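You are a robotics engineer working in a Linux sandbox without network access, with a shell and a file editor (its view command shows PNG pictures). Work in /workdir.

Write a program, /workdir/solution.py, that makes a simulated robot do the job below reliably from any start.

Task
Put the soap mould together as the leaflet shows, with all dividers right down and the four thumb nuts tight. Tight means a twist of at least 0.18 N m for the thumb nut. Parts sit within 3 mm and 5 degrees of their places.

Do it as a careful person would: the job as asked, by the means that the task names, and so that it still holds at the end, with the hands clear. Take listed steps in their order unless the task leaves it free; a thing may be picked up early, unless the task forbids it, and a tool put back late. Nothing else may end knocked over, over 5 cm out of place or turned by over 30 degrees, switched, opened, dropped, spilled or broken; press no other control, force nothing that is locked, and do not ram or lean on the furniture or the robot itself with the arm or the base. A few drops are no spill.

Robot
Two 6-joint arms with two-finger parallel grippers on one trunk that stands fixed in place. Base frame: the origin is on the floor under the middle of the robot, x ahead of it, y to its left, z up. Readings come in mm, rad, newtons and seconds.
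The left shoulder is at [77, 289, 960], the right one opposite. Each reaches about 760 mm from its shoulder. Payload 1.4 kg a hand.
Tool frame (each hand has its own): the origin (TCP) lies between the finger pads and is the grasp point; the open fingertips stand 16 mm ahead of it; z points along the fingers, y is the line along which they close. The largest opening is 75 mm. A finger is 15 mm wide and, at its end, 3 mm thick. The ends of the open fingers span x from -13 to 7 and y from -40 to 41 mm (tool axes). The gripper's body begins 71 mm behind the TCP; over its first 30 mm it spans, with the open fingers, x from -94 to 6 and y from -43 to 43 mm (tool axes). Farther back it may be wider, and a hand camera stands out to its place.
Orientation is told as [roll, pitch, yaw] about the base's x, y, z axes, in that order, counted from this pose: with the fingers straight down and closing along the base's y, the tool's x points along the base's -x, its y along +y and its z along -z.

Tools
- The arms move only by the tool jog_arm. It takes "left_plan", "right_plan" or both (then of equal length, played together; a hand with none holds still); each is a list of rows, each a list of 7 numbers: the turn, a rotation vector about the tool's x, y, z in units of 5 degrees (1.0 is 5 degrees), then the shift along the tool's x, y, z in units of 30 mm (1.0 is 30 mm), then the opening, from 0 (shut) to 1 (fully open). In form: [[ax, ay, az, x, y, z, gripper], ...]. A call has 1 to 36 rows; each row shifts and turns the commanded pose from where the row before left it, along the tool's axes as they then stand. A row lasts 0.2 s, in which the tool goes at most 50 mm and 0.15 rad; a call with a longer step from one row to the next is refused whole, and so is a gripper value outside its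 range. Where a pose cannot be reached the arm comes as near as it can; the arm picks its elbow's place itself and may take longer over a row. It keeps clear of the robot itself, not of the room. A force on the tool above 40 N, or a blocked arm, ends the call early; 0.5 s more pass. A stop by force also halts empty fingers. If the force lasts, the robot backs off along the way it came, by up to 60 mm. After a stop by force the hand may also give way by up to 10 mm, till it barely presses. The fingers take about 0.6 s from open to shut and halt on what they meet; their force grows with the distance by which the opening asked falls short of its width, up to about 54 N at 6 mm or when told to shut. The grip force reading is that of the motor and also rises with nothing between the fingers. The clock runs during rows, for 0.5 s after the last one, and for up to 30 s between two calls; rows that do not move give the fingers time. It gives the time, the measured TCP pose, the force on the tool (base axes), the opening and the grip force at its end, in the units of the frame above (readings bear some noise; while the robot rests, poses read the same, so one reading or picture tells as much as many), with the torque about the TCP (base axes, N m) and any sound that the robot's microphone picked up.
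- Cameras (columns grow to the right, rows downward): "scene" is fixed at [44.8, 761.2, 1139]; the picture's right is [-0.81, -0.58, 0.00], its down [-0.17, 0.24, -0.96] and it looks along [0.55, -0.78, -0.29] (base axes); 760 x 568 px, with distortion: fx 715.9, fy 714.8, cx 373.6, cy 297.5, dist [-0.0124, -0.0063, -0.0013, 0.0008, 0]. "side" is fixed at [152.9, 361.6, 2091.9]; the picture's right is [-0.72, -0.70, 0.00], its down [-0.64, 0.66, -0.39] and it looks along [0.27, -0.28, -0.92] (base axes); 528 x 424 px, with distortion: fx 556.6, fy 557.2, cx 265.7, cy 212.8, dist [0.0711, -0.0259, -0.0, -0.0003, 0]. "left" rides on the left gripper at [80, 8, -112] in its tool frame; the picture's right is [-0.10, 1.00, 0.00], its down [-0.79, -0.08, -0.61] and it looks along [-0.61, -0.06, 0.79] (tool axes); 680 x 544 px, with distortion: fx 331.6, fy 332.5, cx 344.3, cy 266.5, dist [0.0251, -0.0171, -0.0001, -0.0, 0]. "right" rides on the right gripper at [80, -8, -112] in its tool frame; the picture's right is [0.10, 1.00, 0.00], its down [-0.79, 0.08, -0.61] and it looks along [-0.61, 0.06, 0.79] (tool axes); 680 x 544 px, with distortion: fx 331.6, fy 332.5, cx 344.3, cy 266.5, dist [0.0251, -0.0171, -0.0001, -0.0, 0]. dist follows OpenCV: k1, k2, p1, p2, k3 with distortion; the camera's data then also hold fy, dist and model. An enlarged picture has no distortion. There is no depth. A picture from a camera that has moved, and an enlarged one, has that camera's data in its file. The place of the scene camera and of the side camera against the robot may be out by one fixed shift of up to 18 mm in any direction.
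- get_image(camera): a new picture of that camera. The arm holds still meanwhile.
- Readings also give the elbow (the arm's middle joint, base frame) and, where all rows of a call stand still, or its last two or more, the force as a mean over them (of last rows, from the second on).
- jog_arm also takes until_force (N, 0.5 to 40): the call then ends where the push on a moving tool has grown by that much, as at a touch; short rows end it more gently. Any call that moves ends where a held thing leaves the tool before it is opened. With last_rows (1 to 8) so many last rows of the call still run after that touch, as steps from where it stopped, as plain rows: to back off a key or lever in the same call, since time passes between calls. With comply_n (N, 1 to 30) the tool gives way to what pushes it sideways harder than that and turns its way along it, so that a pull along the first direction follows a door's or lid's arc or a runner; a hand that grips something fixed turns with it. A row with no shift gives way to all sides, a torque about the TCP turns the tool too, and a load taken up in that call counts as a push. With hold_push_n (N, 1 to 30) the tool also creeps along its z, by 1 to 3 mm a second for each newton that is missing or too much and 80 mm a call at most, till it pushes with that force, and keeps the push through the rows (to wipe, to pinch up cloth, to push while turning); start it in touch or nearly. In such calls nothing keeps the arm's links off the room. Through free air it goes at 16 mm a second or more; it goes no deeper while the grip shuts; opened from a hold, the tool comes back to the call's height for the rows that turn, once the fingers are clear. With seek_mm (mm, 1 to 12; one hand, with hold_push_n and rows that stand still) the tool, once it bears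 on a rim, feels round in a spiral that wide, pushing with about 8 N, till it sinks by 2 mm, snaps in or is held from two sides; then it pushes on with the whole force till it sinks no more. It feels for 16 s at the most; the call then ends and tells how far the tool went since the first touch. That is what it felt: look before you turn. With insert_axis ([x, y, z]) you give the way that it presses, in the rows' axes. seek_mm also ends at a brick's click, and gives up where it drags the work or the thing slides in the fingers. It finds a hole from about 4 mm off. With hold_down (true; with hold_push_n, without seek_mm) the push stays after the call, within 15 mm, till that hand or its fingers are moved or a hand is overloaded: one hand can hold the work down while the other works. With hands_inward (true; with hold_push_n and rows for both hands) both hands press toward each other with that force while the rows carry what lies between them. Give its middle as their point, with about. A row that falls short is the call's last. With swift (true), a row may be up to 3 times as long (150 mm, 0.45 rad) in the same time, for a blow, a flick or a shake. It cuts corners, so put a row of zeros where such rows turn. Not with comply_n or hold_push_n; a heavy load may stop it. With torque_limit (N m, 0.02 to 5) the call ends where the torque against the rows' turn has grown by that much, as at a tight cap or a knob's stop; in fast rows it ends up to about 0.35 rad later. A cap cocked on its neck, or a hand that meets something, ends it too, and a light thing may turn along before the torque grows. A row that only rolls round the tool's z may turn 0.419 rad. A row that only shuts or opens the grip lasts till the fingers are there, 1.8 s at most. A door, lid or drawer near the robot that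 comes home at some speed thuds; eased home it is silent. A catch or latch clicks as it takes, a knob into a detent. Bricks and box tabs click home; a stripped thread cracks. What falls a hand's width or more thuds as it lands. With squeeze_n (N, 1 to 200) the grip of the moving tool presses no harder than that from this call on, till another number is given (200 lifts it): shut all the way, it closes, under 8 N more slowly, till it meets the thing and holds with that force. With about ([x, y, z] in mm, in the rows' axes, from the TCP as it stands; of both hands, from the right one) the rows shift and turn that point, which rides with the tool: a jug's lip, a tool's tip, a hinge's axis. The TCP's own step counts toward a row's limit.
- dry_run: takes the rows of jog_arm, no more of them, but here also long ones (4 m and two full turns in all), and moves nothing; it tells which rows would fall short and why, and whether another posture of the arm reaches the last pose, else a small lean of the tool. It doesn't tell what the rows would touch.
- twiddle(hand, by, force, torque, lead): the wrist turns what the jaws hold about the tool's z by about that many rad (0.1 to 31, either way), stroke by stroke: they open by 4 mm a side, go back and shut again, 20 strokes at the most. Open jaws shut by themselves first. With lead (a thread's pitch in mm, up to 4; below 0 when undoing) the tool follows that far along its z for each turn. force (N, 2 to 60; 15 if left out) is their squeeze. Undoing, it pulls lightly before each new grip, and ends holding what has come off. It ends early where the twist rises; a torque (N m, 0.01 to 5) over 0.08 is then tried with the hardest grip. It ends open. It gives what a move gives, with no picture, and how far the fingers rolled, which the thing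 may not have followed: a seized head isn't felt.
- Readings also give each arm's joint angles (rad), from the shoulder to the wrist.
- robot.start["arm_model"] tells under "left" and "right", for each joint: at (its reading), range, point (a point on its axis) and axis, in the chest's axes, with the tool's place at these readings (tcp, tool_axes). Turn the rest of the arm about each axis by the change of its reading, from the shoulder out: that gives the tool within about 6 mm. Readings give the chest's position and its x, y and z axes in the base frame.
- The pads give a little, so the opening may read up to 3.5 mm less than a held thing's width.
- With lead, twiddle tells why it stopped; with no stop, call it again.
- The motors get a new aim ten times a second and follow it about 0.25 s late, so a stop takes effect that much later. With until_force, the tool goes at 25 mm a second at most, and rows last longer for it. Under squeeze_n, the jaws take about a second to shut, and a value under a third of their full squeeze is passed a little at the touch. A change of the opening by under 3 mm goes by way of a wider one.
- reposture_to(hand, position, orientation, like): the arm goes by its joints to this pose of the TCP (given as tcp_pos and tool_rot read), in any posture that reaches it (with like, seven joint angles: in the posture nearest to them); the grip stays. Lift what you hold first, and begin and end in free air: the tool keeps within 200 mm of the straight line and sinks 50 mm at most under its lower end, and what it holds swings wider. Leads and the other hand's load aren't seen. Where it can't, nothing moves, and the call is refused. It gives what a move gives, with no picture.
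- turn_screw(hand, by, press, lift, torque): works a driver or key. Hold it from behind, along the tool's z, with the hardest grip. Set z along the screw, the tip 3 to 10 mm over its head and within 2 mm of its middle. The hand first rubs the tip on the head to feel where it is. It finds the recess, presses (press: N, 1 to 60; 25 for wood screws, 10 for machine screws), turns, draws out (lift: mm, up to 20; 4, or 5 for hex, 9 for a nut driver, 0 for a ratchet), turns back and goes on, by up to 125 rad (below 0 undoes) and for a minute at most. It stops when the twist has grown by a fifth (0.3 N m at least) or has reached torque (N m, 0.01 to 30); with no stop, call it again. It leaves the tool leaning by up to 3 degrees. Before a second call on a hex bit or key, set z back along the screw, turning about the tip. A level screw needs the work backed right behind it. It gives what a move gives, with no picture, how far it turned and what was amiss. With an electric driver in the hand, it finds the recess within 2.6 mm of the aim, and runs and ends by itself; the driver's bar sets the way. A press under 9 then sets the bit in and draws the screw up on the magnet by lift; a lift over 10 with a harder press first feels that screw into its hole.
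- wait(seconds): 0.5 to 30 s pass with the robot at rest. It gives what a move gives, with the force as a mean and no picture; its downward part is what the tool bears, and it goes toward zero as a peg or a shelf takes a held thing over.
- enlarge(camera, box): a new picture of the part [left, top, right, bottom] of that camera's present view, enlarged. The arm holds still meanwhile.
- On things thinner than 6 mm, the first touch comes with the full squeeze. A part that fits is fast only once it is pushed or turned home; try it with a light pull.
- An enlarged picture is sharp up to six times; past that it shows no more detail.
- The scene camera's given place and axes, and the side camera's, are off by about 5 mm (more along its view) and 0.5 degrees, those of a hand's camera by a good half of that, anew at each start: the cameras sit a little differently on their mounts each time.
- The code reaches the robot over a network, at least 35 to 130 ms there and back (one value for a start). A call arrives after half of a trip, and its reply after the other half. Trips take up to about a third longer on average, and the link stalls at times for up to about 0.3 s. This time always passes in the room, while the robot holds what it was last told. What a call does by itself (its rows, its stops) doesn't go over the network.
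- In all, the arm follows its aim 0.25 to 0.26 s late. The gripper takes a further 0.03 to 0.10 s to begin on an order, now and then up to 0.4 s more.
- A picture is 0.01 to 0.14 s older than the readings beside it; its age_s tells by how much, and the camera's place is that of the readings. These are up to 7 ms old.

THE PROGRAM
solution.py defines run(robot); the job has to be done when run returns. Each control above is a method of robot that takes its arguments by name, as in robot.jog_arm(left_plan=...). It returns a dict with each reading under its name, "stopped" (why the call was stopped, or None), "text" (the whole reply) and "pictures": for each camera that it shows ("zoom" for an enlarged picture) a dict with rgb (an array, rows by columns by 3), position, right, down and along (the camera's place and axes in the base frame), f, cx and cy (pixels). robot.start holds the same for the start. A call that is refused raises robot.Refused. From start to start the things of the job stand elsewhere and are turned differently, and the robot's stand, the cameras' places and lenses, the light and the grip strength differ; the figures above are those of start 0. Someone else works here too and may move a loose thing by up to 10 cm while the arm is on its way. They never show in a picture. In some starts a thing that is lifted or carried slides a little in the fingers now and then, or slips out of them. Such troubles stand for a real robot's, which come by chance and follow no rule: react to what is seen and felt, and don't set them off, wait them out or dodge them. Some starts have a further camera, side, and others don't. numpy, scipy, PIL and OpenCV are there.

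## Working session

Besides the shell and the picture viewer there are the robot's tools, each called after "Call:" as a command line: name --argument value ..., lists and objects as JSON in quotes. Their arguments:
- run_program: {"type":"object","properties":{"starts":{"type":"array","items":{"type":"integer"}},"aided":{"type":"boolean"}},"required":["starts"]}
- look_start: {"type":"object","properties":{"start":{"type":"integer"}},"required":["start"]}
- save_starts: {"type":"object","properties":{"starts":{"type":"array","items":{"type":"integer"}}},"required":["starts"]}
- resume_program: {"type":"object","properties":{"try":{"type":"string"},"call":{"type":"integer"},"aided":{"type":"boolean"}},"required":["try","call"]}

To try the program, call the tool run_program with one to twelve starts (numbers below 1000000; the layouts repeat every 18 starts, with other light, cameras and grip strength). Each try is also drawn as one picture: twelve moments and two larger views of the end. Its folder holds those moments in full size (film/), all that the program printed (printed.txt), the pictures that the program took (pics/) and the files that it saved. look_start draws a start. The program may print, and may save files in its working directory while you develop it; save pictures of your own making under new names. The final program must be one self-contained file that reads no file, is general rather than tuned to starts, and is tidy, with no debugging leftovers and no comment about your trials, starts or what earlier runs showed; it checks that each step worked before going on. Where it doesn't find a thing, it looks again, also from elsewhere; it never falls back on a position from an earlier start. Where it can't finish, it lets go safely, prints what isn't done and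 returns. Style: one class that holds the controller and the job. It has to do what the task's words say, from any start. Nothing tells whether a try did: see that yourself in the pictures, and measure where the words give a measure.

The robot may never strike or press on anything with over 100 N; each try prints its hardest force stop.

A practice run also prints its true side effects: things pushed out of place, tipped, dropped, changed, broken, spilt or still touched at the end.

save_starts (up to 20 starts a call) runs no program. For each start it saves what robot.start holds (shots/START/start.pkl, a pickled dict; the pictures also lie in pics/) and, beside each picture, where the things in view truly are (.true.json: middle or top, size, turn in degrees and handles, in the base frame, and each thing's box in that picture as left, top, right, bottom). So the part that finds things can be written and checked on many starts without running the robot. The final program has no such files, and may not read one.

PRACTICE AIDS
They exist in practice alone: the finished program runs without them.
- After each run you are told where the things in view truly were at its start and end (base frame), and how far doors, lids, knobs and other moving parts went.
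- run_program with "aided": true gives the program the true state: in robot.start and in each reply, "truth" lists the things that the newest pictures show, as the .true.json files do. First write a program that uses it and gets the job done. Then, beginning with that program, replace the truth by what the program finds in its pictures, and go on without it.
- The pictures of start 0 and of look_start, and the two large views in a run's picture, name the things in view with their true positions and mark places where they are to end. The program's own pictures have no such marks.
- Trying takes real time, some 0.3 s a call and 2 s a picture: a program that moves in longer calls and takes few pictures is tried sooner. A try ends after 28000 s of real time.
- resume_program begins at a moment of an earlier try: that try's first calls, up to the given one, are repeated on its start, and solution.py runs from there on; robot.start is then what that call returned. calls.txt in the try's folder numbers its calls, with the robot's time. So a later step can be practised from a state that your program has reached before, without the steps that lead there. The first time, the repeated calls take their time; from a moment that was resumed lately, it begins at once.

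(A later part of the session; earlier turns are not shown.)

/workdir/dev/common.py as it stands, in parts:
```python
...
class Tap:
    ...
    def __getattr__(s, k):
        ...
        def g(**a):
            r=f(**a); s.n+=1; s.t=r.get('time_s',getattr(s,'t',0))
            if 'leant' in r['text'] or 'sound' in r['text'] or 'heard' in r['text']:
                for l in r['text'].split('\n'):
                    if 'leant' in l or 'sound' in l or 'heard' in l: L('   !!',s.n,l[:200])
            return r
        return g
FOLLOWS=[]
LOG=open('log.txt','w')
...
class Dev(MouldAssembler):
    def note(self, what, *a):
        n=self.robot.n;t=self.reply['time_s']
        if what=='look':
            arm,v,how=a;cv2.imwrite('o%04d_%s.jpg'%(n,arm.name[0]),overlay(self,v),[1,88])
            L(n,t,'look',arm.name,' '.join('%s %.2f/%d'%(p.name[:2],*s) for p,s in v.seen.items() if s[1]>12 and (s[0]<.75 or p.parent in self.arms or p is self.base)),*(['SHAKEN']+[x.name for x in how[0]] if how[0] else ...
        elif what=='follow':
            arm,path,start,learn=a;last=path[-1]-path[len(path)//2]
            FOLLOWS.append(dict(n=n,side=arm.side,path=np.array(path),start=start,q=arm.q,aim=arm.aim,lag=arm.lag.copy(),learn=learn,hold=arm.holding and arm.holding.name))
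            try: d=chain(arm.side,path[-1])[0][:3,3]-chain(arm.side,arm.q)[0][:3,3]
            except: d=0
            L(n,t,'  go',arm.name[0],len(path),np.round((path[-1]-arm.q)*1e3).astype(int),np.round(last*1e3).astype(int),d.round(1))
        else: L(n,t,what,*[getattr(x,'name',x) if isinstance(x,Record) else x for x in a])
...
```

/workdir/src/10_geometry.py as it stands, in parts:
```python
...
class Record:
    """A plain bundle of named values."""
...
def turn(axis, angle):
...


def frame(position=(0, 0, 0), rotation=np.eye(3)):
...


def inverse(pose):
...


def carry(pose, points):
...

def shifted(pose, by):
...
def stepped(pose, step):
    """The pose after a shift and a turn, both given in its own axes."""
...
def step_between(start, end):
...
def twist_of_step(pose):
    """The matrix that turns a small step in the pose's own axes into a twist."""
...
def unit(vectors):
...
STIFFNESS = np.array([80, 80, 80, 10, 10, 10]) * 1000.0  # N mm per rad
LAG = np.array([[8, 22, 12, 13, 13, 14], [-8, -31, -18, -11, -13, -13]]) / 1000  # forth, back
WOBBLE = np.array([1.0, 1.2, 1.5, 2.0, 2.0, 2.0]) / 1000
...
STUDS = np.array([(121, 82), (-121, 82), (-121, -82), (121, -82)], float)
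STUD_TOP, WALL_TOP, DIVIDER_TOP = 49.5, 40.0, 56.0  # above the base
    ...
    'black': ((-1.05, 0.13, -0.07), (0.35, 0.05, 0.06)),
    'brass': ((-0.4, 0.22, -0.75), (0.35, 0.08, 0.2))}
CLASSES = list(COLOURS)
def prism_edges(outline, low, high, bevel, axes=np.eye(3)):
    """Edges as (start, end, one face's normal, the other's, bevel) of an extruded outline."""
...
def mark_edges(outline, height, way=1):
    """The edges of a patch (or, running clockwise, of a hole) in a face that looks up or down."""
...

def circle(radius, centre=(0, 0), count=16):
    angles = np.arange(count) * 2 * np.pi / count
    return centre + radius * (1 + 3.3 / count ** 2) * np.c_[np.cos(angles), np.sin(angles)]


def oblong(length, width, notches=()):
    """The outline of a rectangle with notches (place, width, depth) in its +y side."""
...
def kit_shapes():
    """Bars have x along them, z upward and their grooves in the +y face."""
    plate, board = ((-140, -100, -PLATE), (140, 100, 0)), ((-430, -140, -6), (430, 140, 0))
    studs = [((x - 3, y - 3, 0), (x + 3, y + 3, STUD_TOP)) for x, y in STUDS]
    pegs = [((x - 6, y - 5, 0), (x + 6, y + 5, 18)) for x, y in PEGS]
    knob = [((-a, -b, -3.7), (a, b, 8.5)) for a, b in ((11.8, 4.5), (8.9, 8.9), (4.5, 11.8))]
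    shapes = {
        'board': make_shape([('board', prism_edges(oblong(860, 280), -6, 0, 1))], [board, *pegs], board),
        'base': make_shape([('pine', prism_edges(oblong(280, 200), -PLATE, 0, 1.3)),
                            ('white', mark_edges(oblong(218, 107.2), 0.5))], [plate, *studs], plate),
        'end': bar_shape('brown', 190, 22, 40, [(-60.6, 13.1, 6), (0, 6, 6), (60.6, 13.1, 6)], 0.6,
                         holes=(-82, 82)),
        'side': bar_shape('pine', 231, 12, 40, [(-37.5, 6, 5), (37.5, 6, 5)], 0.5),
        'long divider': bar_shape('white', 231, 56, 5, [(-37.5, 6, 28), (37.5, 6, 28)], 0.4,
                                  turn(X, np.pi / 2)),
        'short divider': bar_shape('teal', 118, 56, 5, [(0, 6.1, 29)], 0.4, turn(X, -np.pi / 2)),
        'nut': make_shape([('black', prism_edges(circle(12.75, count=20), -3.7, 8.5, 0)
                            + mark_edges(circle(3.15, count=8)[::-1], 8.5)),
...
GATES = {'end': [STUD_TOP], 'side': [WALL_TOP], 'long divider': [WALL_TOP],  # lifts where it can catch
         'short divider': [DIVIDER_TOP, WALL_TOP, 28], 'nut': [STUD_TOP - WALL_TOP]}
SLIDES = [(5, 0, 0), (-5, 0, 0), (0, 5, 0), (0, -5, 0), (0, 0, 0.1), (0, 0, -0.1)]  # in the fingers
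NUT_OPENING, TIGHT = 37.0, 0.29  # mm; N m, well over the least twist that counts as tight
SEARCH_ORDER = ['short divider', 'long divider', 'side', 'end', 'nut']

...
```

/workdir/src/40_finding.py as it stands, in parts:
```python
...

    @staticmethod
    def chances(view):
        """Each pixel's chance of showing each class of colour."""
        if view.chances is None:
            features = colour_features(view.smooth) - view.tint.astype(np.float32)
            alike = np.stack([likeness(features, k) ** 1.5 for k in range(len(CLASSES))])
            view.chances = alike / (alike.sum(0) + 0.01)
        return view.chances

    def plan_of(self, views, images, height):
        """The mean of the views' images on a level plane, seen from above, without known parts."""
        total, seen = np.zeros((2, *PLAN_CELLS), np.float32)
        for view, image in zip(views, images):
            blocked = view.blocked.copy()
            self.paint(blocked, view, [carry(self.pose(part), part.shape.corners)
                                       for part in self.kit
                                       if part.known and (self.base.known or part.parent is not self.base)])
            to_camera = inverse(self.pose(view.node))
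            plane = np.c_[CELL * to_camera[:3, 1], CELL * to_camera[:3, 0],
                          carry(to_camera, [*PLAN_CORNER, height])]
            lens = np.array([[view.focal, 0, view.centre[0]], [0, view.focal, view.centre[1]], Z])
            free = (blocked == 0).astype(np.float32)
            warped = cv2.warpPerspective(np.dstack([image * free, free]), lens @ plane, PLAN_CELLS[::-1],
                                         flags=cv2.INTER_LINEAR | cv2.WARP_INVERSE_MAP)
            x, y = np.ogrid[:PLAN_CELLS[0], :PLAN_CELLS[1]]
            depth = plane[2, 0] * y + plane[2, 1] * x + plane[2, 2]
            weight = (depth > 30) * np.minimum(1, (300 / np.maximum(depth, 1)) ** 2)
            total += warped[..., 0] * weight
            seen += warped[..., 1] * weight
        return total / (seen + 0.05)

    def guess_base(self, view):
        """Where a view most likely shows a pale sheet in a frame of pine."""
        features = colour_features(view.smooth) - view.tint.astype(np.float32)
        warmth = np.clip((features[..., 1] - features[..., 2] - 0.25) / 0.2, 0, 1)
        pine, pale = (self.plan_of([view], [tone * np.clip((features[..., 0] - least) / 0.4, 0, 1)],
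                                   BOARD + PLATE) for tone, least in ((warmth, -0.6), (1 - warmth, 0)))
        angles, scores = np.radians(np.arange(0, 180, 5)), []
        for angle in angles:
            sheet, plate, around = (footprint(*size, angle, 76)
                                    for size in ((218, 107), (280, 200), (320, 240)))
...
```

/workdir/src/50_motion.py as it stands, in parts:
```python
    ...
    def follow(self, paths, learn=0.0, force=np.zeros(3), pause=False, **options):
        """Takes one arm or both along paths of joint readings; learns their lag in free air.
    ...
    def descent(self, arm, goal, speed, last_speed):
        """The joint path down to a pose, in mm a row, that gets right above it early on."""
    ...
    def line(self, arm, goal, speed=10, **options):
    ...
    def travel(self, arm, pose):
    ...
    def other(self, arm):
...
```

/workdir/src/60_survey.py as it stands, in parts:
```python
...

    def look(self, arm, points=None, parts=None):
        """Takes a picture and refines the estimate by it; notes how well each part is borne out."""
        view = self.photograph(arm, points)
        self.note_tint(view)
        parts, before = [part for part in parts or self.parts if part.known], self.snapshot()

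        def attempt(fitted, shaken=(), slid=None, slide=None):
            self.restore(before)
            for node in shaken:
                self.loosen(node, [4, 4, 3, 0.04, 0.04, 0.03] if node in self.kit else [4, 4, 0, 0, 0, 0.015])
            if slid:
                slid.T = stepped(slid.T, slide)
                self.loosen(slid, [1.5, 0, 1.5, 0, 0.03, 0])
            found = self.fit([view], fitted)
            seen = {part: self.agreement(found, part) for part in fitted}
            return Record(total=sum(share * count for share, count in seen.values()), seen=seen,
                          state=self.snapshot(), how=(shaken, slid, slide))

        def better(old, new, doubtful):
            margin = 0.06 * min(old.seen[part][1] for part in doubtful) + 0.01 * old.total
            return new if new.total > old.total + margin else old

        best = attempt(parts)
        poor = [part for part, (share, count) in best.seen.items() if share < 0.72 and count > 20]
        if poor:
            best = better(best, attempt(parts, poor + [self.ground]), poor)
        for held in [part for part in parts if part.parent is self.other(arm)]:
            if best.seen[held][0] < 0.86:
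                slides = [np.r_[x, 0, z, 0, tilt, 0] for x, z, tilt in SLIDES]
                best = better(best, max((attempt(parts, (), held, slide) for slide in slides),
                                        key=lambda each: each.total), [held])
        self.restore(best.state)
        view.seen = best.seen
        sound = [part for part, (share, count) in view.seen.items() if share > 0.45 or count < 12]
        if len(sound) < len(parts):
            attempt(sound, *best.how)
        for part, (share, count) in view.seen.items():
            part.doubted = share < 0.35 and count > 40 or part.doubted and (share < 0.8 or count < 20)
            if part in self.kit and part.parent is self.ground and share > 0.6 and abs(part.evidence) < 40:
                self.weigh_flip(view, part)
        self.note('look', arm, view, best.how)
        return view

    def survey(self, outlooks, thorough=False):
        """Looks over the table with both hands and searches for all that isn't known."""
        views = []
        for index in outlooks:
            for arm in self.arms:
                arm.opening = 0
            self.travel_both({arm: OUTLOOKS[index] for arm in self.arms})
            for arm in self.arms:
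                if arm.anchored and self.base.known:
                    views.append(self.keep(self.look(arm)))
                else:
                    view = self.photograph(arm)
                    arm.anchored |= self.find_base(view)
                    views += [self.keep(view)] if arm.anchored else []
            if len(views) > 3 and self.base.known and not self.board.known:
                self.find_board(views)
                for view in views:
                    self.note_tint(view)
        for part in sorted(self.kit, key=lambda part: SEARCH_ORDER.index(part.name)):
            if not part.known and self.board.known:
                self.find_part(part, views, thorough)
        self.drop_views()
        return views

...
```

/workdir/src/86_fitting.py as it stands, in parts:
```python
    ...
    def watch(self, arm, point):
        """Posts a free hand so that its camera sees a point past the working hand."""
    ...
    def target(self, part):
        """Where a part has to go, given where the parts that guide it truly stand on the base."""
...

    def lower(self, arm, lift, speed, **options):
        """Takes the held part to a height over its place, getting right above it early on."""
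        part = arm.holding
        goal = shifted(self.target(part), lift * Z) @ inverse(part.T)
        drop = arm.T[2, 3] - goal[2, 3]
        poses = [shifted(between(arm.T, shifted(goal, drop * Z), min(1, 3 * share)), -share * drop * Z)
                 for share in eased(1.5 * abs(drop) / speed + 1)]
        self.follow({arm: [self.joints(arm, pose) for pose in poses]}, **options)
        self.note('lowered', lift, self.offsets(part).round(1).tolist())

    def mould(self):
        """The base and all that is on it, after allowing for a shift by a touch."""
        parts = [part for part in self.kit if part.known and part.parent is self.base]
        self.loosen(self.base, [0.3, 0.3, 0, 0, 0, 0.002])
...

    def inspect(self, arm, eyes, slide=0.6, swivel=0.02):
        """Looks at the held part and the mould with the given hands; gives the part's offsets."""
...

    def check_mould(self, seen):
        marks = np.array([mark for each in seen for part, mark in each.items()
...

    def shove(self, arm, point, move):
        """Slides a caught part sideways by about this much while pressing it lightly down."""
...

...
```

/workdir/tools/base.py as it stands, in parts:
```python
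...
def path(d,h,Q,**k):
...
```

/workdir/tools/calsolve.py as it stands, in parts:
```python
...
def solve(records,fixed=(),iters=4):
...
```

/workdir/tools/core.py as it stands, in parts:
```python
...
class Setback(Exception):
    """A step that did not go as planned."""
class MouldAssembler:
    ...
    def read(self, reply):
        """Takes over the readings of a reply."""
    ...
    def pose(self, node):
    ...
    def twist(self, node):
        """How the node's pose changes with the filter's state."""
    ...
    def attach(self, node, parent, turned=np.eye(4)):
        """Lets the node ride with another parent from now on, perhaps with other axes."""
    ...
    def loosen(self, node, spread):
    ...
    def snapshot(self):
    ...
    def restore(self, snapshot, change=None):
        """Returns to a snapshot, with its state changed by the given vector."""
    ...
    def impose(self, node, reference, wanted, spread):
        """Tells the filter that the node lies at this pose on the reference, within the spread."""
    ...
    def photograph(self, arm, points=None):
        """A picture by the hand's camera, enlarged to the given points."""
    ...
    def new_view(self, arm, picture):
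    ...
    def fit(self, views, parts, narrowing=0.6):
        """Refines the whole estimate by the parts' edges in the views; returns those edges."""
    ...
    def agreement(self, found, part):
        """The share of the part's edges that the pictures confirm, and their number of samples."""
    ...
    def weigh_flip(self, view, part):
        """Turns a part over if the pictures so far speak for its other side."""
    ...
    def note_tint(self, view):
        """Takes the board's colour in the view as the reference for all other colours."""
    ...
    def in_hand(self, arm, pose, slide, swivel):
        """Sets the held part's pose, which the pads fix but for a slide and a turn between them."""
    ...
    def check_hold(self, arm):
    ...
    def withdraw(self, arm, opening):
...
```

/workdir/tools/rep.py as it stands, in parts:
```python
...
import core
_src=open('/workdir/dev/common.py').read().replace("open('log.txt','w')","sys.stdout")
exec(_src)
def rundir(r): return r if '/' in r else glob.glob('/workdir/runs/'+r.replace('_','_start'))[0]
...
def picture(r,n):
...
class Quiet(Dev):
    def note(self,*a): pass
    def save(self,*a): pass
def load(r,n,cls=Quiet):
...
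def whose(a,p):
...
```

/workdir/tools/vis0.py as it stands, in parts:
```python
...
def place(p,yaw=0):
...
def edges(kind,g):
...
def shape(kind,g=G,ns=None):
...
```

View /workdir/v/m.png

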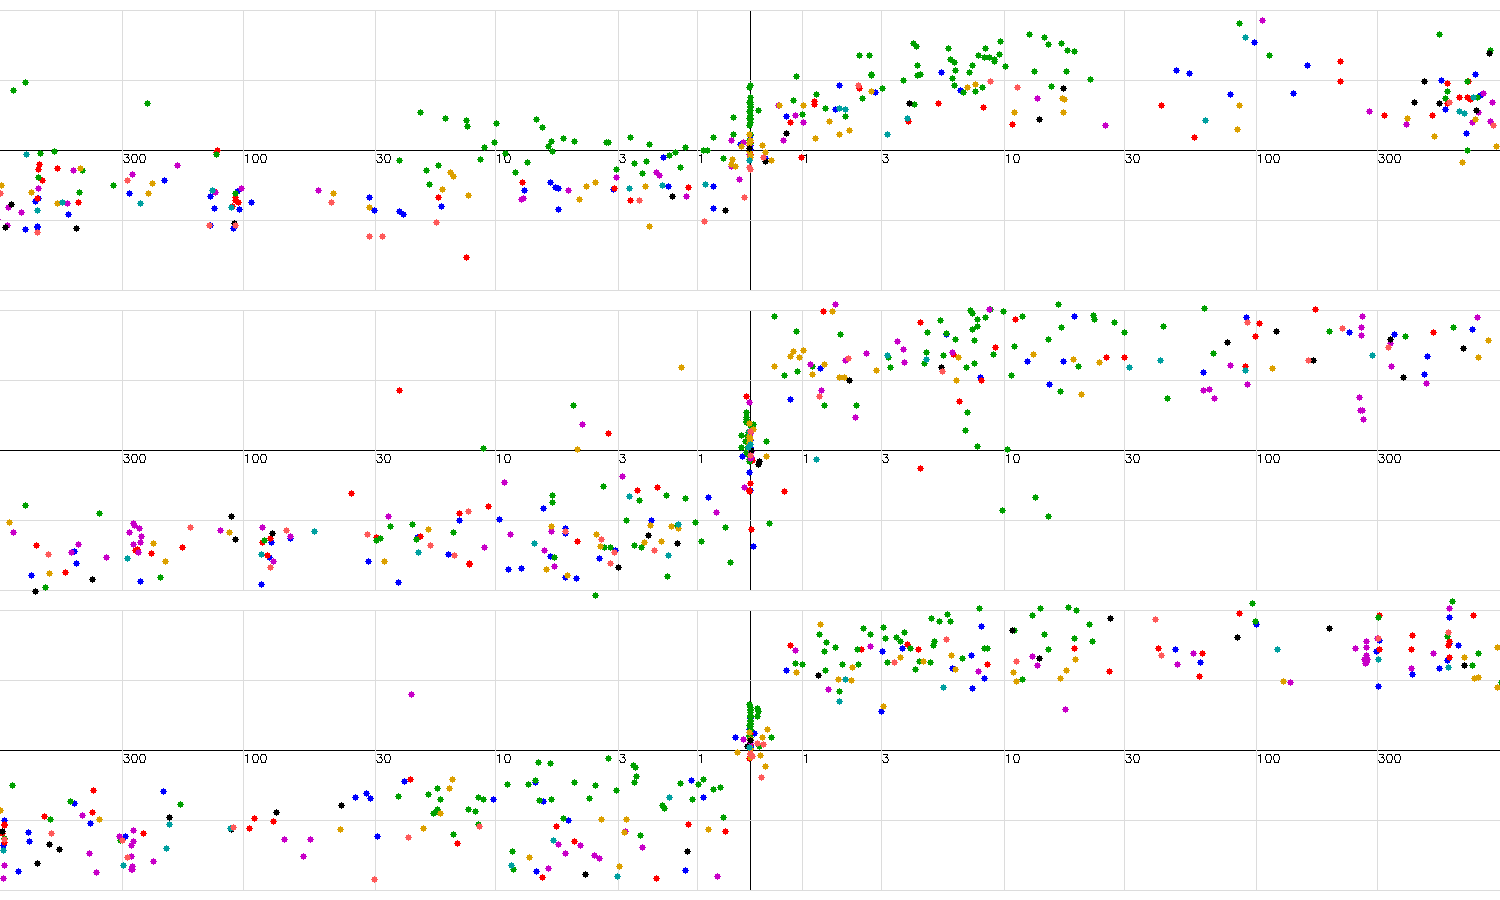

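```bash
cd /workdir && python3 - <<'EOF'
p='src/10_geometry.py';s=open(p).read()
s=s.replace("LAG = np.array([[8, 22, 12, 13, 13, 14], [-8, -31, -18, -11, -13, -13]]) / 1000","LAG = np.array([[5.5, 22, 12, 13, 13, 12], [-5.5, -31, -18, -11, -13, -12]]) / 1000")
s=s.replace("""    'brass': ((-0.4, 0.22, -0.75), (0.35, 0.08, 0.2))}""","""    'brass': ((-0.4, 0.22, -0.75), (0.35, 0.08, 0.2)),
    'steel': ((-0.15, 0.18, -0.15), (0.4, 0.06, 0.09))}""")
s=s.replace("""def circle(radius""","""def rod_edges(radius, centre, low, high):
    return prism_edges(circle(radius, centre, 12), low, high, 0)[2::3]


def circle(radius""")
s=s.replace("""    studs = [((x - 3, y - 3, 0), (x + 3, y + 3, STUD_TOP)) for x, y in STUDS]
""","""    studs = [((x - 2.2, y - 2.2, 0), (x + 2.2, y + 2.2, STUD_TOP)) for x, y in STUDS]
    rods = [edge for stud in STUDS for size in ((3, 3, 37), (2.85, 40, 48.5))
            for edge in rod_edges(size[0], stud, *size[1:])]
""")
s=s.replace("""('white', mark_edges(oblong(218, 107.2), 0.5))], [plate""","""('white', mark_edges(oblong(218, 107.2), 0.5)), ('steel', rods)],
                           [plate""")
s=s.replace("SEARCH_ORDER =","""# Errors that the pictures may have about a bar: along it, and across it at either foot.
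BIASES = np.random.default_rng(0).standard_t(5, (1500, 3)) @ [[0.8, 0, 0], [0, 0.8, 0.8], [0, 0.4, -0.4]]
SEARCH_ORDER =""")
open(p,'w').write(s)

p='src/40_finding.py';s=open(p).read()
s=s.replace("for k in range(len(CLASSES))])","for k in range(CLASSES.index('steel'))])")
open(p,'w').write(s)

p='src/60_survey.py';s=open(p).read()
old=s[s.index("    def look("):s.index("    def survey(")]
new='''    def look(self, arm, points=None, parts=None):
        """Takes a picture and refines the estimate by it."""
        view = self.photograph(arm, points)
        self.interpret([view], parts)
        return view

    def interpret(self, views, parts=None):
        """Fits the parts to views of one moment; notes in each how well it bears each part out."""
        for view in views:
            self.note_tint(view)
        parts, before = [part for part in parts or self.parts if part.known], self.snapshot()

        def attempt(fitted, shaken=(), slid=None, slide=None):
            self.restore(before)
            for node in shaken:
                self.shake(node)
            if slid:
                slid.T = stepped(slid.T, slide)
                self.loosen(slid, [1.5, 0, 1.5, 0, 0.03, 0])
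            found = self.fit(views, fitted)
            seen = {part: self.agreement(found, part) for part in fitted}
            each = [{part: self.agreement([edges for edges in found if edges.view is view], part)
                     for part in fitted} for view in views]
            return Record(total=sum(share * count for share, count in seen.values()), seen=seen,
                          each=each, state=self.snapshot(), how=(shaken, slid, slide))

        def better(old, new, doubtful):
            margin = 0.06 * min(old.seen[part][1] for part in doubtful) + 0.01 * old.total
            return new if new.total > old.total + margin else old

        best = attempt(parts)
        poor = [part for part, (share, count) in best.seen.items() if share < 0.72 and count > 20]
        if poor:
            loose = [part for part in poor if not part.done and part.parent not in self.arms]
            best = better(best, attempt(parts, [*loose, self.ground, *[view.arm for view in views]]), poor)
        for index, view in enumerate(views):
            held = self.other(view.arm).holding
            if held in parts and best.each[index][held][0] < 0.72:
                slides = [np.r_[x, 0, z, 0, tilt, 0] for x, z, tilt in SLIDES]
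                best = better(best, max((attempt(parts, best.how[0], held, slide) for slide in slides),
                                        key=lambda each: each.total), [held])
        self.restore(best.state)
        sound = [part for part, (share, count) in best.seen.items() if share > 0.45 or count < 12]
        if len(sound) < len(parts):
            attempt(sound, *best.how)
        for part, (share, count) in best.seen.items():
            part.doubted = share < 0.35 and count > 40 or part.doubted and (share < 0.8 or count < 20)
            if part in self.kit and part.parent is self.ground and share > 0.6 and abs(part.evidence) < 40:
                self.weigh_flip(views[0], part)
        for view, view.seen in zip(views, best.each):
            self.note('look', view.arm, view, best.how)

    def shake(self, node):
        """Allows for a larger error than usual."""
        if node in self.arms:
            self.loosen(node, np.r_[np.zeros(18), 3 * WOBBLE, np.zeros(3)])
        else:
            self.loosen(node, [4, 4, 3, 0.04, 0.04, 0.03] if node in self.kit else [4, 4, 0, 0, 0, 0.015])

'''
s=s.replace(old,new)
open(p,'w').write(s)

p='src/86_fitting.py';s=open(p).read()
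old=s[s.index("    def lower("):s.index("    def mould(")]
new='''    def lower(self, arm, lift, speeds, aside=np.zeros(3), **options):
        """Takes the held part to a height over its place; gives its offsets by the readings."""
        part, (along, first, second) = arm.holding, aside
        goal = self.target(part) @ frame((along, (first + second) / 2, lift),
                                         turn(Z, (first - second) / part.shape.size[0]))
        self.follow({arm: self.descent(arm, goal @ inverse(part.T), *speeds)}, **options)
        self.note('lowered', lift, aside, self.offsets(part).round(1).tolist())
        self.check_hold(arm)
        return self.offsets(part)

'''
s=s.replace(old,new)
old=s[s.index("    def inspect("):s.index("    def check_mould(")]
new='''    def examine(self, part, eyes):
        """Looks at a part and the mould with the given hands; tells how well the part is borne out."""
        reach = part.shape.corners * (5 if part.name == 'nut' else 1.2)
        bounds = np.vstack([carry(pose, reach) for pose in (self.pose(part), self.target(part))])
        if part.name != 'nut':
            bounds = np.vstack([bounds, carry(self.pose(self.base), self.base.shape.corners)])
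        views = [self.photograph(eye, bounds) for eye in eyes]
        self.interpret(views, [*{part: 0, **dict.fromkeys(self.mould())}])
        self.note('seen', self.offsets(part).round(1).tolist(), step_between(inverse(part.parent.take.hold) if part.parent in self.arms else part.place, part.T))
        self.check_mould([view.seen for view in views])
        return max(view.seen[part][0] for view in views)

    def inspect(self, arm, eyes, slide=0.6, swivel=0.02):
        """Gives the held part's offsets, allowing for a slide and a swivel in the fingers."""
        part = arm.holding
        self.check_hold(arm)
        self.in_hand(arm, part.T, slide, swivel)
        if self.examine(part, eyes) < 0.45:
            arm.take.direct = False
            raise Setback('the %s has turned in the fingers' % part.name)
        return self.offsets(part)

'''
s=s.replace(old,new)
old=s[s.index("    def shove("):]
new='''    @staticmethod
    def next_aside(misses):
        """Where to aim next, given that the pictures may have erred alike at each miss."""
        def chances(errors):
            return 0.5 - 0.5 * np.tanh((np.hypot(errors[..., :1], errors[..., 1:]) - 1.4) / 0.7)

        weights, asides = np.ones(len(BIASES)), np.vstack([np.zeros(3), -BIASES[:150]])
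        for offsets in misses:
            each = chances(BIASES + [offsets[:, 0].mean(), *offsets[:, 1]])
            sunk = offsets[:, 2] < offsets[:, 2].max() - 3
            weights *= 0.05 + (np.where(sunk, each, 1 - each).prod(1) if sunk.any() else 1 - each.prod(1))
        return asides[(chances(asides[:, None] + BIASES).prod(2) @ weights).argmax()]

    def pass_gate(self, arm, gate, eyes):
        """Lowers the held part past an edge; where it catches, lifts it and tries a little aside."""
        part, misses = arm.holding, []
        for _ in range(9):
            offsets = self.lower(arm, gate - 7, (1.7, 1.3), self.next_aside(misses))
            if offsets[:, 2].max() > gate - 4.2 or misses:
                offsets = self.inspect(arm, eyes)
            if offsets[:, 2].max() < gate - (2 if part.name == 'nut' else 3) and abs(offsets[:, :2]).max() < 4:
                return
            self.save('caught')
            misses.append(offsets)
            self.line(arm, shifted(arm.T, (gate + 9 - offsets[:, 2].min()) * Z), 6)
            if len(misses) == 2 and len(eyes) == 1:
                eyes += self.watch(self.other(arm), self.pose(part)[:3, 3])
        raise Setback('the %s does not go in' % part.name)

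    def engage(self, arm, place, goal):
        """Lowers the held part past each edge on which it may catch; gives the hands that watch."""
        part, gates = arm.holding, GATES[arm.holding.name]
        turned = inverse(goal) @ self.pose(self.base) @ place
        self.attach(part, arm, turned)
        part.place, arm.take.hold = place, inverse(turned) @ arm.take.hold
        self.travel(arm, shifted(self.target(part), (gates[0] + 30) * Z) @ inverse(part.T))
        focus = self.target(part)[:3, 3] + (gates[0] + 10) * Z
        eyes = [arm] + (self.watch(self.other(arm), focus) if part.name != 'nut' else [])
        self.inspect(arm, eyes, 4, 0.07)
        self.lower(arm, gates[0] + 10, (4, 1.2), learn=0.8)
        self.inspect(arm, eyes, 0.6, 0.01)
        for gate in gates:
            self.pass_gate(arm, gate, eyes)
        return eyes

    def seat(self, arm, eyes):
        """Presses the held bar right down, lets go of it and checks how it sits."""
        part = arm.holding
        outward = self.pose(self.base)[:3, :3] @ (unit(part.place[:3, 3] * [1, 1, 0]) + X * (part.name != 'end'))
        if self.lower(arm, 17, (6, 4))[:, 2].max() > 23:
            raise Setback('the %s sticks' % part.name)
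        for depth in (5, 12):
            offsets = self.lower(arm, -depth, (6, 2), force=1.2 * outward * (part.name != 'short divider'))
            if offsets[:, 2].max() < 1.8 or self.inspect(arm, eyes)[:, 2].max() < 1.8:
                break
        self.attach(part, self.base)
        self.withdraw(arm, arm.take.width + 14)
        self.loosen(part, [0.7, 0.7, 0.7, 0.01, 0.007, 0.007])
        part.done = any(self.examine(part, some) > 0.5 and self.sits(part) for some in ([arm], eyes))
        if not part.done:
            raise Setback('the %s does not sit right' % part.name)
        self.impose(part, self.base, part.place, [0.6, 0.6, 0.2, 0.008, 0.002, 0.005])

    def sits(self, part):
        """Whether a bar is right down between its guides, which leave it no room to be off."""
        offsets, step = self.offsets(part), step_between(part.place, part.T)
        return offsets[:, 2].max() < 2 and abs(offsets).max() < 3.5 and np.linalg.norm(step[3:]) < 0.1
'''
s=s.replace(old,new)
open(p,'w').write(s)
p='dev/common.py';s=open(p).read()
s=s.replace("""            r=f(**a); s.n+=1;""","""            r=f(**a); s.n+=1; pickle.dump((s.n,k,a,{x:y for x,y in r.items() if x!='pictures'}),REPLIES);REPLIES.flush();""")
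s=s.replace("FOLLOWS=[]","FOLLOWS=[];REPLIES=open('replies.pkl','wb') if os.path.exists('calls.txt') or 'runs' in os.getcwd() else None")
s=s.replace("cv2.imwrite('o%04d_%s.jpg'%(n,arm.name[0])","cv2.imwrite('o%04d_%s.jpg'%(n,arm.name[0])")
open(p,'w').write(s)
EOF
python3 build.py dev/full.py; cd tools; cat > t19.py <<'EOF'
# joint fits at recorded pairs: prior nominal vs free; single views; posterior sigma
from rep import *
def sig(a,part):
    rows=np.linalg.solve(twist_of_step(a.pose(part)),a.twist(part)-a.twist(a.base));C=rows@a.cov@rows.T
    return np.sqrt([C[0,0],C[1,1]+C[5,5]*1e4,C[2,2]+C[4,4]*1e4])
for r in sys.argv[1:]:
  for l in open(rundir(r)+'/log.txt'):
    if 'saved caught' not in l: continue
    n=int(l.split()[0]);a=load(r,n);holder=next(x for x in a.arms if x.holding);part=holder.holding
    try: ps=[picture(r,k) for k in (n,n+1)]
    except KeyError: continue
    vs=[a.new_view(whose(a,p),p) for p in ps]
    for v in vs: a.note_tint(v)
    for x in a.arms: a.loosen(x,np.r_[np.zeros(18),[.005]*6,[1]*3])
    a.in_hand(holder,part.T,2,.03);parts=[part]+a.mould();s0=a.snapshot();out=[]
    for use in (vs,vs[:1],vs[1:]):
        a.restore(s0)
        f=a.fit(use,parts);o=a.offsets(part)
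        out.append('%5.1f |%5.1f %5.1f |%5.1f %5.1f s%s %.2f'%(o[0,0],*o[:,1],*o[:,2],sig(a,part).round(1),a.agreement(f,part)[0]))
    print(r,n,part.name[:5],'  ||  '.join(out))
EOF
python3 t19.py 018_2 018_0 018_14 | cut -c1-220
```

```text
018_2 40 end  -0.4 |  2.7   1.2 | 48.9  48.8 s[0.2 0.4 0.4] 0.84  ||   -0.6 |  3.3   2.7 | 49.2  49.5 s[0.3 0.9 0.6] 0.82  ||   -0.9 |  2.4   0.5 | 49.1  51.3 s[0.5 0.5 1.5] 0.92
018_2 43 end  -0.4 |  2.9   1.0 | 49.0  48.5 s[0.2 0.4 0.4] 0.85  ||   -0.6 |  3.3   2.2 | 49.2  49.0 s[0.3 0.9 0.6] 0.82  ||   -0.8 |  2.5   0.5 | 49.3  50.6 s[0.5 0.5 1.6] 0.90
018_2 76 end  -4.1 | -2.7  -4.1 | 49.1  48.6 s[0.3 0.5 0.3] 0.71  ||   -4.1 | -1.8  -4.9 | 48.7  49.0 s[0.4 1.3 0.6] 0.76  ||   -3.6 | -2.6  -2.3 | 50.1  51.1 s[1.5 0.7 0.8] 0.86
018_2 89 end  -4.3 | -2.5  -2.2 | 49.1  48.2 s[0.3 0.5 0.3] 0.71  ||   -4.2 | -2.1  -5.2 | 48.9  48.9 s[0.4 1.3 0.6] 0.77  ||   -3.8 | -2.7  -1.5 | 50.2  51.6 s[1.6 0.7 0.8] 0.84
018_2 102 end  -4.2 | -2.6  -2.1 | 49.1  48.1 s[0.3 0.5 0.3] 0.68  ||   -4.2 | -2.1  -5.2 | 48.8  48.9 s[0.4 1.3 0.6] 0.74  ||   -3.7 | -2.8  -1.4 | 50.2  51.7 s[1.6 0.7 0.8] 0.88
018_2 115 end  -4.1 | -2.6  -2.3 | 49.1  48.2 s[0.3 0.5 0.4] 0.67  ||   -4.2 | -2.1  -5.2 | 48.9  49.0 s[0.4 1.3 0.6] 0.75  ||   -3.5 | -2.8  -1.6 | 50.2  51.9 s[1.6 0.7 0.8] 0.89
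018_2 159 side  -2.5 | -2.8  -2.4 | 40.1  39.7 s[0.5 0.4 0.5] 0.82  ||   -2.7 | -2.5  -2.5 | 40.3  39.5 s[0.9 1.  1. ] 0.90  ||   -2.7 | -2.8  -2.4 | 40.9  42.7 s[2.  0.6 2.3] 0.63
018_2 172 side  -2.7 | -2.4  -2.4 | 40.4  39.8 s[0.5 0.4 0.5] 0.72  ||   -3.1 | -1.8  -2.0 | 40.8  40.0 s[0.8 1.  1. ] 0.76  ||   -4.9 | -2.7  -2.7 | 41.4  43.9 s[1.9 0.6 2.6] 0.56
018_2 185 side  -2.4 | -1.9  -1.8 | 40.5  39.8 s[0.6 0.4 0.5] 0.81  ||   -2.8 | -1.2  -1.2 | 41.0  40.1 s[0.9 1.  0.9] 0.90  ||   -4.7 | -2.3  -2.0 | 41.8  41.3 s[1.9 0.6 1.9] 0.61
018_2 197 side  18.6 | 12.8  12.4 | 42.5  23.5 s[0.6 0.4 0.5] 0.82  ||   18.5 | 13.3  12.8 | 43.0  23.7 s[0.9 1.  1. ] 0.90  ||   19.1 | 12.9  12.9 | 43.2  23.7 s[2.  0.6 1.9] 0.70
018_2 214 side   1.3 | -0.7  -2.7 | 37.0  45.4 s[0.9 0.4 1. ] 0.50  ||    1.3 | -4.0  -3.2 | 42.0  44.1 s[2.8 1.2 3.5] 0.54  ||    0.1 | -1.2  -2.0 | 39.1  39.8 s[1.9 0.5 1.9] 0.65
018_2 261 side   0.0 |  0.5  -0.2 | 38.2  37.1 s[0.5 0.4 0.5] 0.74  ||    0.8 |  0.5  -1.8 | 38.2  35.5 s[1.1 0.9 1.2] 0.91  ||    0.6 |  0.3   0.6 | 38.1  36.5 s[1.9 0.5 1.3] 0.48
018_0 91 end  -4.3 |  6.0   6.7 | 49.1  52.1 s[0.2 0.4 0.3] 0.96  ||   -4.4 |  5.6   6.8 | 49.0  52.1 s[0.3 0.9 0.5] 0.94  ||   -4.5 |  6.0   6.7 | 48.4  51.9 s[0.7 0.5 1.3] 0.98
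018_0 104 end  -0.1 |  2.6   4.8 | 49.3  49.2 s[0.2 0.4 0.3] 0.96  ||   -0.2 |  2.0   4.8 | 49.1  49.2 s[0.3 0.9 0.5] 0.95  ||   -0.3 |  2.6   4.7 | 48.6  49.2 s[0.7 0.5 1.3] 0.98
018_0 116 end   1.5 | -2.4   1.0 | 49.5  48.8 s[0.2 0.4 0.3] 0.96  ||    1.3 | -3.0   1.1 | 49.3  48.8 s[0.3 0.9 0.5] 0.96  ||    1.2 | -2.2   1.0 | 48.6  48.7 s[0.7 0.5 1.3] 0.98
018_0 124 end   1.3 | -2.5   1.5 | 49.4  48.7 s[0.2 0.4 0.3] 0.96  ||    1.3 | -2.5   1.9 | 49.4  48.8 s[0.3 1.  0.5] 0.96  ||    1.4 | -2.6   1.3 | 49.3  48.6 s[0.7 0.5 1.3] 0.97
018_0 146 end  -3.8 |  5.3   8.1 | 49.1  53.1 s[0.2 0.4 0.3] 0.96  ||   -3.8 |  5.1   8.2 | 49.1  53.1 s[0.3 0.9 0.5] 0.95  ||   -4.0 |  5.4   8.1 | 48.5  53.0 s[0.7 0.5 1.3] 0.98
018_0 152 end   2.7 |  0.9   3.5 | 49.5  49.2 s[0.2 0.4 0.3] 0.97  ||    2.6 |  0.6   3.6 | 49.4  49.2 s[0.3 0.9 0.5] 0.97  ||    2.7 |  0.9   3.4 | 49.3  49.1 s[0.6 0.5 1.2] 0.99
018_0 165 end   1.9 |  0.6   3.4 | 49.1  49.1 s[0.2 0.4 0.3] 0.97  ||    1.8 | -0.1   3.2 | 48.8  49.1 s[0.3 1.  0.5] 0.96  ||    1.9 |  0.6   3.3 | 48.8  49.2 s[0.6 0.5 1.2] 0.97
018_0 176 end  -1.0 | -0.5   2.1 | 47.5  49.5 s[0.2 0.4 0.3] 0.96  ||   -1.1 | -1.2   2.1 | 47.3  49.6 s[0.3 0.9 0.5] 0.95  ||   -0.9 | -0.5   1.9 | 47.4  49.5 s[0.6 0.5 1.2] 0.99
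018_0 192 end  -1.5 |  3.1   4.9 | 49.1  51.1 s[0.2 0.4 0.3] 0.96  ||   -1.5 |  3.1   5.2 | 49.2  51.1 s[0.3 1.  0.5] 0.95  ||   -1.6 |  3.1   4.8 | 48.8  51.2 s[0.6 0.5 1.2] 0.98
018_0 200 end   2.5 | -0.7   1.7 | 49.7  49.1 s[0.2 0.4 0.3] 0.97  ||    2.4 | -0.8   1.8 | 49.7  49.1 s[0.3 1.  0.5] 0.96  ||    2.4 | -0.7   1.6 | 49.5  49.3 s[0.6 0.5 1.2] 0.99
018_0 205 end  -0.5 | -0.7   1.7 | 48.6  50.0 s[0.2 0.4 0.3] 0.97  ||   -0.5 | -0.9   1.9 | 48.6  50.1 s[0.3 1.  0.5] 0.96  ||   -0.5 | -0.7   1.6 | 48.3  50.1 s[0.6 0.5 1.2] 0.98
018_0 208 end   0.9 | -1.2   1.2 | 47.8  48.6 s[0.2 0.4 0.3] 0.97  ||    0.8 | -1.4   1.4 | 47.8  48.6 s[0.3 1.  0.5] 0.96  ||    0.8 | -1.2   1.1 | 47.2  48.5 s[0.6 0.5 1.2] 0.98
018_0 225 end  -2.4 |  3.8   7.3 | 49.2  51.1 s[0.2 0.4 0.3] 0.96  ||   -2.5 |  3.6   7.4 | 49.2  51.1 s[0.3 0.9 0.5] 0.95  ||   -2.5 |  3.8   7.2 | 48.7  51.1 s[0.6 0.5 1.2] 0.98
018_0 237 end   0.4 | -1.7   3.7 | 49.1  49.2 s[0.2 0.4 0.3] 0.96  ||    0.4 | -2.1   3.9 | 49.0  49.2 s[0.3 0.9 0.5] 0.96  ||    0.3 | -1.7   3.6 | 48.7  49.3 s[0.6 0.5 1.2] 0.98
018_0 250 end   0.6 | -1.9   3.6 | 49.2  49.2 s[0.2 0.4 0.3] 0.96  ||    0.5 | -2.3   3.6 | 49.0  49.2 s[0.3 0.9 0.5] 0.96  ||    0.3 | -1.8   3.5 | 48.6  49.3 s[0.6 0.5 1.3] 0.98
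018_0 263 end   0.7 | -1.9   3.5 | 49.2  49.2 s[0.2 0.4 0.3] 0.97  ||    0.6 | -2.1   3.7 | 49.1  49.2 s[0.3 0.9 0.5] 0.96  ||    0.6 | -1.9   3.4 | 48.6  49.3 s[0.6 0.5 1.2] 0.98
018_0 287 end  -1.1 |  4.0   5.2 | 49.2  50.4 s[0.2 0.4 0.3] 0.96  ||   -1.2 |  3.8   5.3 | 49.2  50.5 s[0.3 0.9 0.5] 0.94  ||   -1.0 |  4.0   5.0 | 48.9  50.5 s[0.6 0.5 1.2] 0.98
018_0 300 end   0.4 |  2.9   4.2 | 49.3  49.3 s[0.2 0.4 0.3] 0.96  ||    0.4 |  2.7   4.3 | 49.2  49.3 s[0.3 1.  0.5] 0.95  ||    0.3 |  2.9   4.1 | 48.8  49.3 s[0.6 0.5 1.2] 0.98
018_0 312 end   1.1 | -1.2  -0.1 | 48.6  48.2 s[0.2 0.4 0.3] 0.97  ||    1.0 | -1.5   0.0 | 48.5  48.2 s[0.3 1.  0.5] 0.96  ||    0.9 | -1.1  -0.1 | 48.1  48.2 s[0.6 0.5 1.2] 0.99
018_0 381 side -18.3 | -6.1  -2.2 | 29.0  38.6 s[0.8 0.6 0.6] 0.49  ||  -15.2 | -9.4  -1.5 | 26.4  39.0 s[1.4 1.5 1.2] 0.80  ||  -15.9 | -5.6  -2.5 | 28.9  38.8 s[1.9 0.8 2. ] 0.11
018_14 71 end   1.0 | -0.9  -1.7 | 48.6  49.1 s[0.2 0.4 0.4] 0.97  ||    1.0 | -0.7  -1.5 | 48.7  49.2 s[0.2 1.  0.7] 0.96  ||    1.0 | -0.8  -1.7 | 48.2  49.5 s[0.5 0.5 1.7] 0.98
018_14 141 side  -2.6 | -0.1  -2.9 | 36.6  38.3 s[0.6 0.3 0.7] 0.86  ||   -4.0 |  0.8  -3.6 | 35.3  39.4 s[1.9 0.7 1.5] 0.95  ||   -3.0 |  0.0  -2.6 | 37.1  38.9 s[1.3 0.5 2.1] 0.85
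018_14 154 side  -3.0 |  0.2  -2.8 | 33.6  39.4 s[0.6 0.3 0.7] 0.85  ||   -2.1 | -0.3  -3.3 | 34.0  40.2 s[1.8 0.8 1.5] 0.91  ||   -2.5 | -0.1  -2.2 | 34.0  38.7 s[1.2 0.4 1.6] 0.81
018_14 165 side   1.3 |  0.8   0.9 | 35.1  38.1 s[0.5 0.3 0.6] 0.89  ||    0.3 |  1.6   0.8 | 34.0  38.6 s[1.8 0.7 1.4] 0.98  ||    1.2 |  0.6   1.0 | 35.0  37.9 s[1.3 0.4 1.7] 0.81
018_14 189 side  -0.9 |  0.7   0.3 | 43.4  38.9 s[0.3 0.4 0.3] 0.75  ||   -1.5 |  1.9   0.8 | 42.9  38.7 s[1.3 1.8 0.7] 0.71  ||   -1.5 |  0.5   0.2 | 40.1  39.7 s[1.1 0.6 2.3] 0.87
018_14 215 side   0.5 |  0.7   0.4 | 43.3  39.6 s[0.4 0.4 0.3] 0.75  ||    0.4 |  1.0   0.8 | 43.2  39.5 s[1.3 1.8 0.8] 0.71  ||   -0.3 |  0.4   0.2 | 40.1  39.6 s[1.  0.5 2.3] 0.91
018_14 218 side   0.4 |  0.7   0.5 | 43.3  39.6 s[0.3 0.4 0.3] 0.75  ||    0.5 |  0.6   0.8 | 43.3  39.5 s[1.3 1.8 0.8] 0.70  ||   -0.3 |  0.4   0.4 | 40.1  39.6 s[1.  0.5 2.3] 0.91
018_14 245 side   0.6 | -3.2  -1.4 | 44.0  38.2 s[0.4 0.4 0.3] 0.70  ||    0.1 | -1.5  -1.3 | 43.6  38.3 s[1.3 1.8 0.7] 0.69  ||   -0.2 | -3.7  -0.2 | 40.1  38.9 s[1.1 0.6 2.5] 0.46
018_14 256 side   1.8 |  0.9  -0.9 | 39.8  37.0 s[0.3 0.4 0.3] 0.88  ||    1.9 |  1.2  -0.8 | 43.0  36.5 s[1.2 1.8 0.7] 0.67  ||    1.8 |  0.9  -1.0 | 39.8  36.4 s[1.  0.5 2.4] 0.93
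018_14 281 side  -2.5 | -0.7  -1.0 | 38.1  39.8 s[0.3 0.4 0.3] 0.93  ||   -2.0 | -1.4  -1.6 | 38.4  40.1 s[0.9 1.2 0.7] 0.93  ||   -2.4 | -1.1  -0.4 | 38.5  39.5 s[1.  0.5 2.4] 0.92
018_14 294 side  -2.3 | -0.5  -1.2 | 35.9  40.0 s[0.3 0.4 0.3] 0.89  ||   -1.9 | -1.1  -1.5 | 36.2  40.0 s[0.9 1.2 0.7] 0.92  ||   -2.6 | -0.4  -1.1 | 36.9  40.8 s[1.1 0.5 2.3] 0.84
018_14 307 side  -1.2 | -0.1  -0.7 | 33.7  39.9 s[0.4 0.4 0.3] 0.91  ||   -1.3 |  0.0  -0.6 | 33.6  39.9 s[0.9 1.2 0.7] 0.92  ||    1.2 |  0.1  -0.7 | 35.1  38.6 s[1.  0.5 2.3] 0.95
018_14 333 side  -0.6 | -0.5   0.6 | 37.8  40.1 s[0.4 0.4 0.3] 0.93  ||   -0.5 | -0.5   0.6 | 37.8  40.1 s[1.  1.2 0.7] 0.94  ||   -2.0 | -0.4   0.4 | 38.4  39.2 s[1.  0.5 2.4] 0.90
018_14 339 side  -0.6 | -0.7   0.6 | 37.3  40.1 s[0.4 0.4 0.3] 0.92  ||   -0.0 | -1.6   0.3 | 37.7  40.2 s[0.9 1.2 0.7] 0.92  ||   -2.0 | -0.5   0.5 | 38.0  39.6 s[1.  0.5 2.3] 0.93
018_14 373 side  -2.5 | -0.9  -1.0 | 36.7  40.0 s[0.4 0.4 0.3] 0.90  ||   -2.0 | -1.7  -1.2 | 37.1  40.2 s[0.9 1.2 0.6] 0.93  ||   -3.4 | -0.9  -1.1 | 37.7  39.6 s[1.  0.6 2.4] 0.85
018_14 386 side  -1.7 | -0.4  -0.4 | 35.9  40.0 s[0.4 0.4 0.3] 0.92  ||   -1.3 | -0.9  -0.5 | 36.2  40.1 s[0.9 1.2 0.7] 0.92  ||   -2.9 | -0.4  -0.5 | 36.6  39.7 s[1.  0.5 2.3] 0.93
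018_14 399 side  -0.8 | -0.2  -0.2 | 33.9  40.2 s[0.4 0.4 0.3] 0.92  ||   -0.7 | -0.5   0.0 | 34.0  40.1 s[0.9 1.3 0.7] 0.91  ||   -0.8 | -0.2  -0.4 | 34.5  39.4 s[1.1 0.5 2.3] 0.94
018_14 427 side  -2.6 | -0.6  -0.7 | 36.2  39.8 s[0.4 0.4 0.3] 0.93  ||   -2.5 | -1.0  -1.0 | 36.3  39.9 s[1.  1.3 0.7] 0.93  ||   -2.2 | -0.6  -0.4 | 37.1  38.9 s[1.  0.6 2.3] 0.91
018_14 438 side  -2.7 | -0.2  -0.7 | 33.0  39.9 s[0.4 0.4 0.3] 0.89  ||   -2.6 | -0.6  -0.7 | 33.2  39.9 s[0.9 1.3 0.7] 0.91  ||   -3.1 | -0.2  -0.7 | 33.5  40.7 s[1.1 0.5 2.3] 0.84
018_14 451 side  -1.9 |  0.0  -0.2 | 29.7  39.9 s[0.4 0.4 0.3] 0.92  ||   -1.9 |  0.0   0.0 | 29.7  39.8 s[1.  1.3 0.7] 0.92  ||   -2.1 |  0.0  -0.3 | 30.2  40.0 s[1.1 0.5 2.2] 0.94
018_14 484 long   -1.5 |  2.5   1.5 | 40.2  39.5 s[0.4 0.5 0.3] 0.86  ||   -1.9 |  3.4   1.8 | 39.8  39.5 s[0.7 0.8 0.5] 0.92  ||   -1.3 |  1.3   0.2 | 39.7  38.3 s[1.3 0.8 3.2] 0.74
018_14 487 long   -0.1 |  2.2   0.6 | 40.2  37.9 s[0.4 0.4 0.3] 0.88  ||   -0.4 |  2.7   0.8 | 39.9  37.9 s[0.7 0.8 0.5] 0.92  ||    0.3 |  1.0  -0.4 | 40.3  36.8 s[1.3 0.9 3.2] 0.65
018_14 495 long    0.7 |  1.4  -0.4 | 40.5  37.3 s[0.4 0.5 0.3] 0.83  ||   -0.1 |  2.9   0.2 | 39.9  37.1 s[0.6 0.8 0.5] 0.92  ||    0.7 |  0.8  -1.3 | 40.1  35.7 s[1.2 0.7 3.2] 0.75
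018_14 502 long    0.7 |  1.7  -0.5 | 40.5  36.8 s[0.4 0.5 0.3] 0.84  ||    0.3 |  2.5  -0.3 | 40.2  36.8 s[0.7 0.8 0.5] 0.92  ||    2.6 |  0.6  -1.2 | 41.1  36.4 s[1.3 0.8 3.2] 0.68
```

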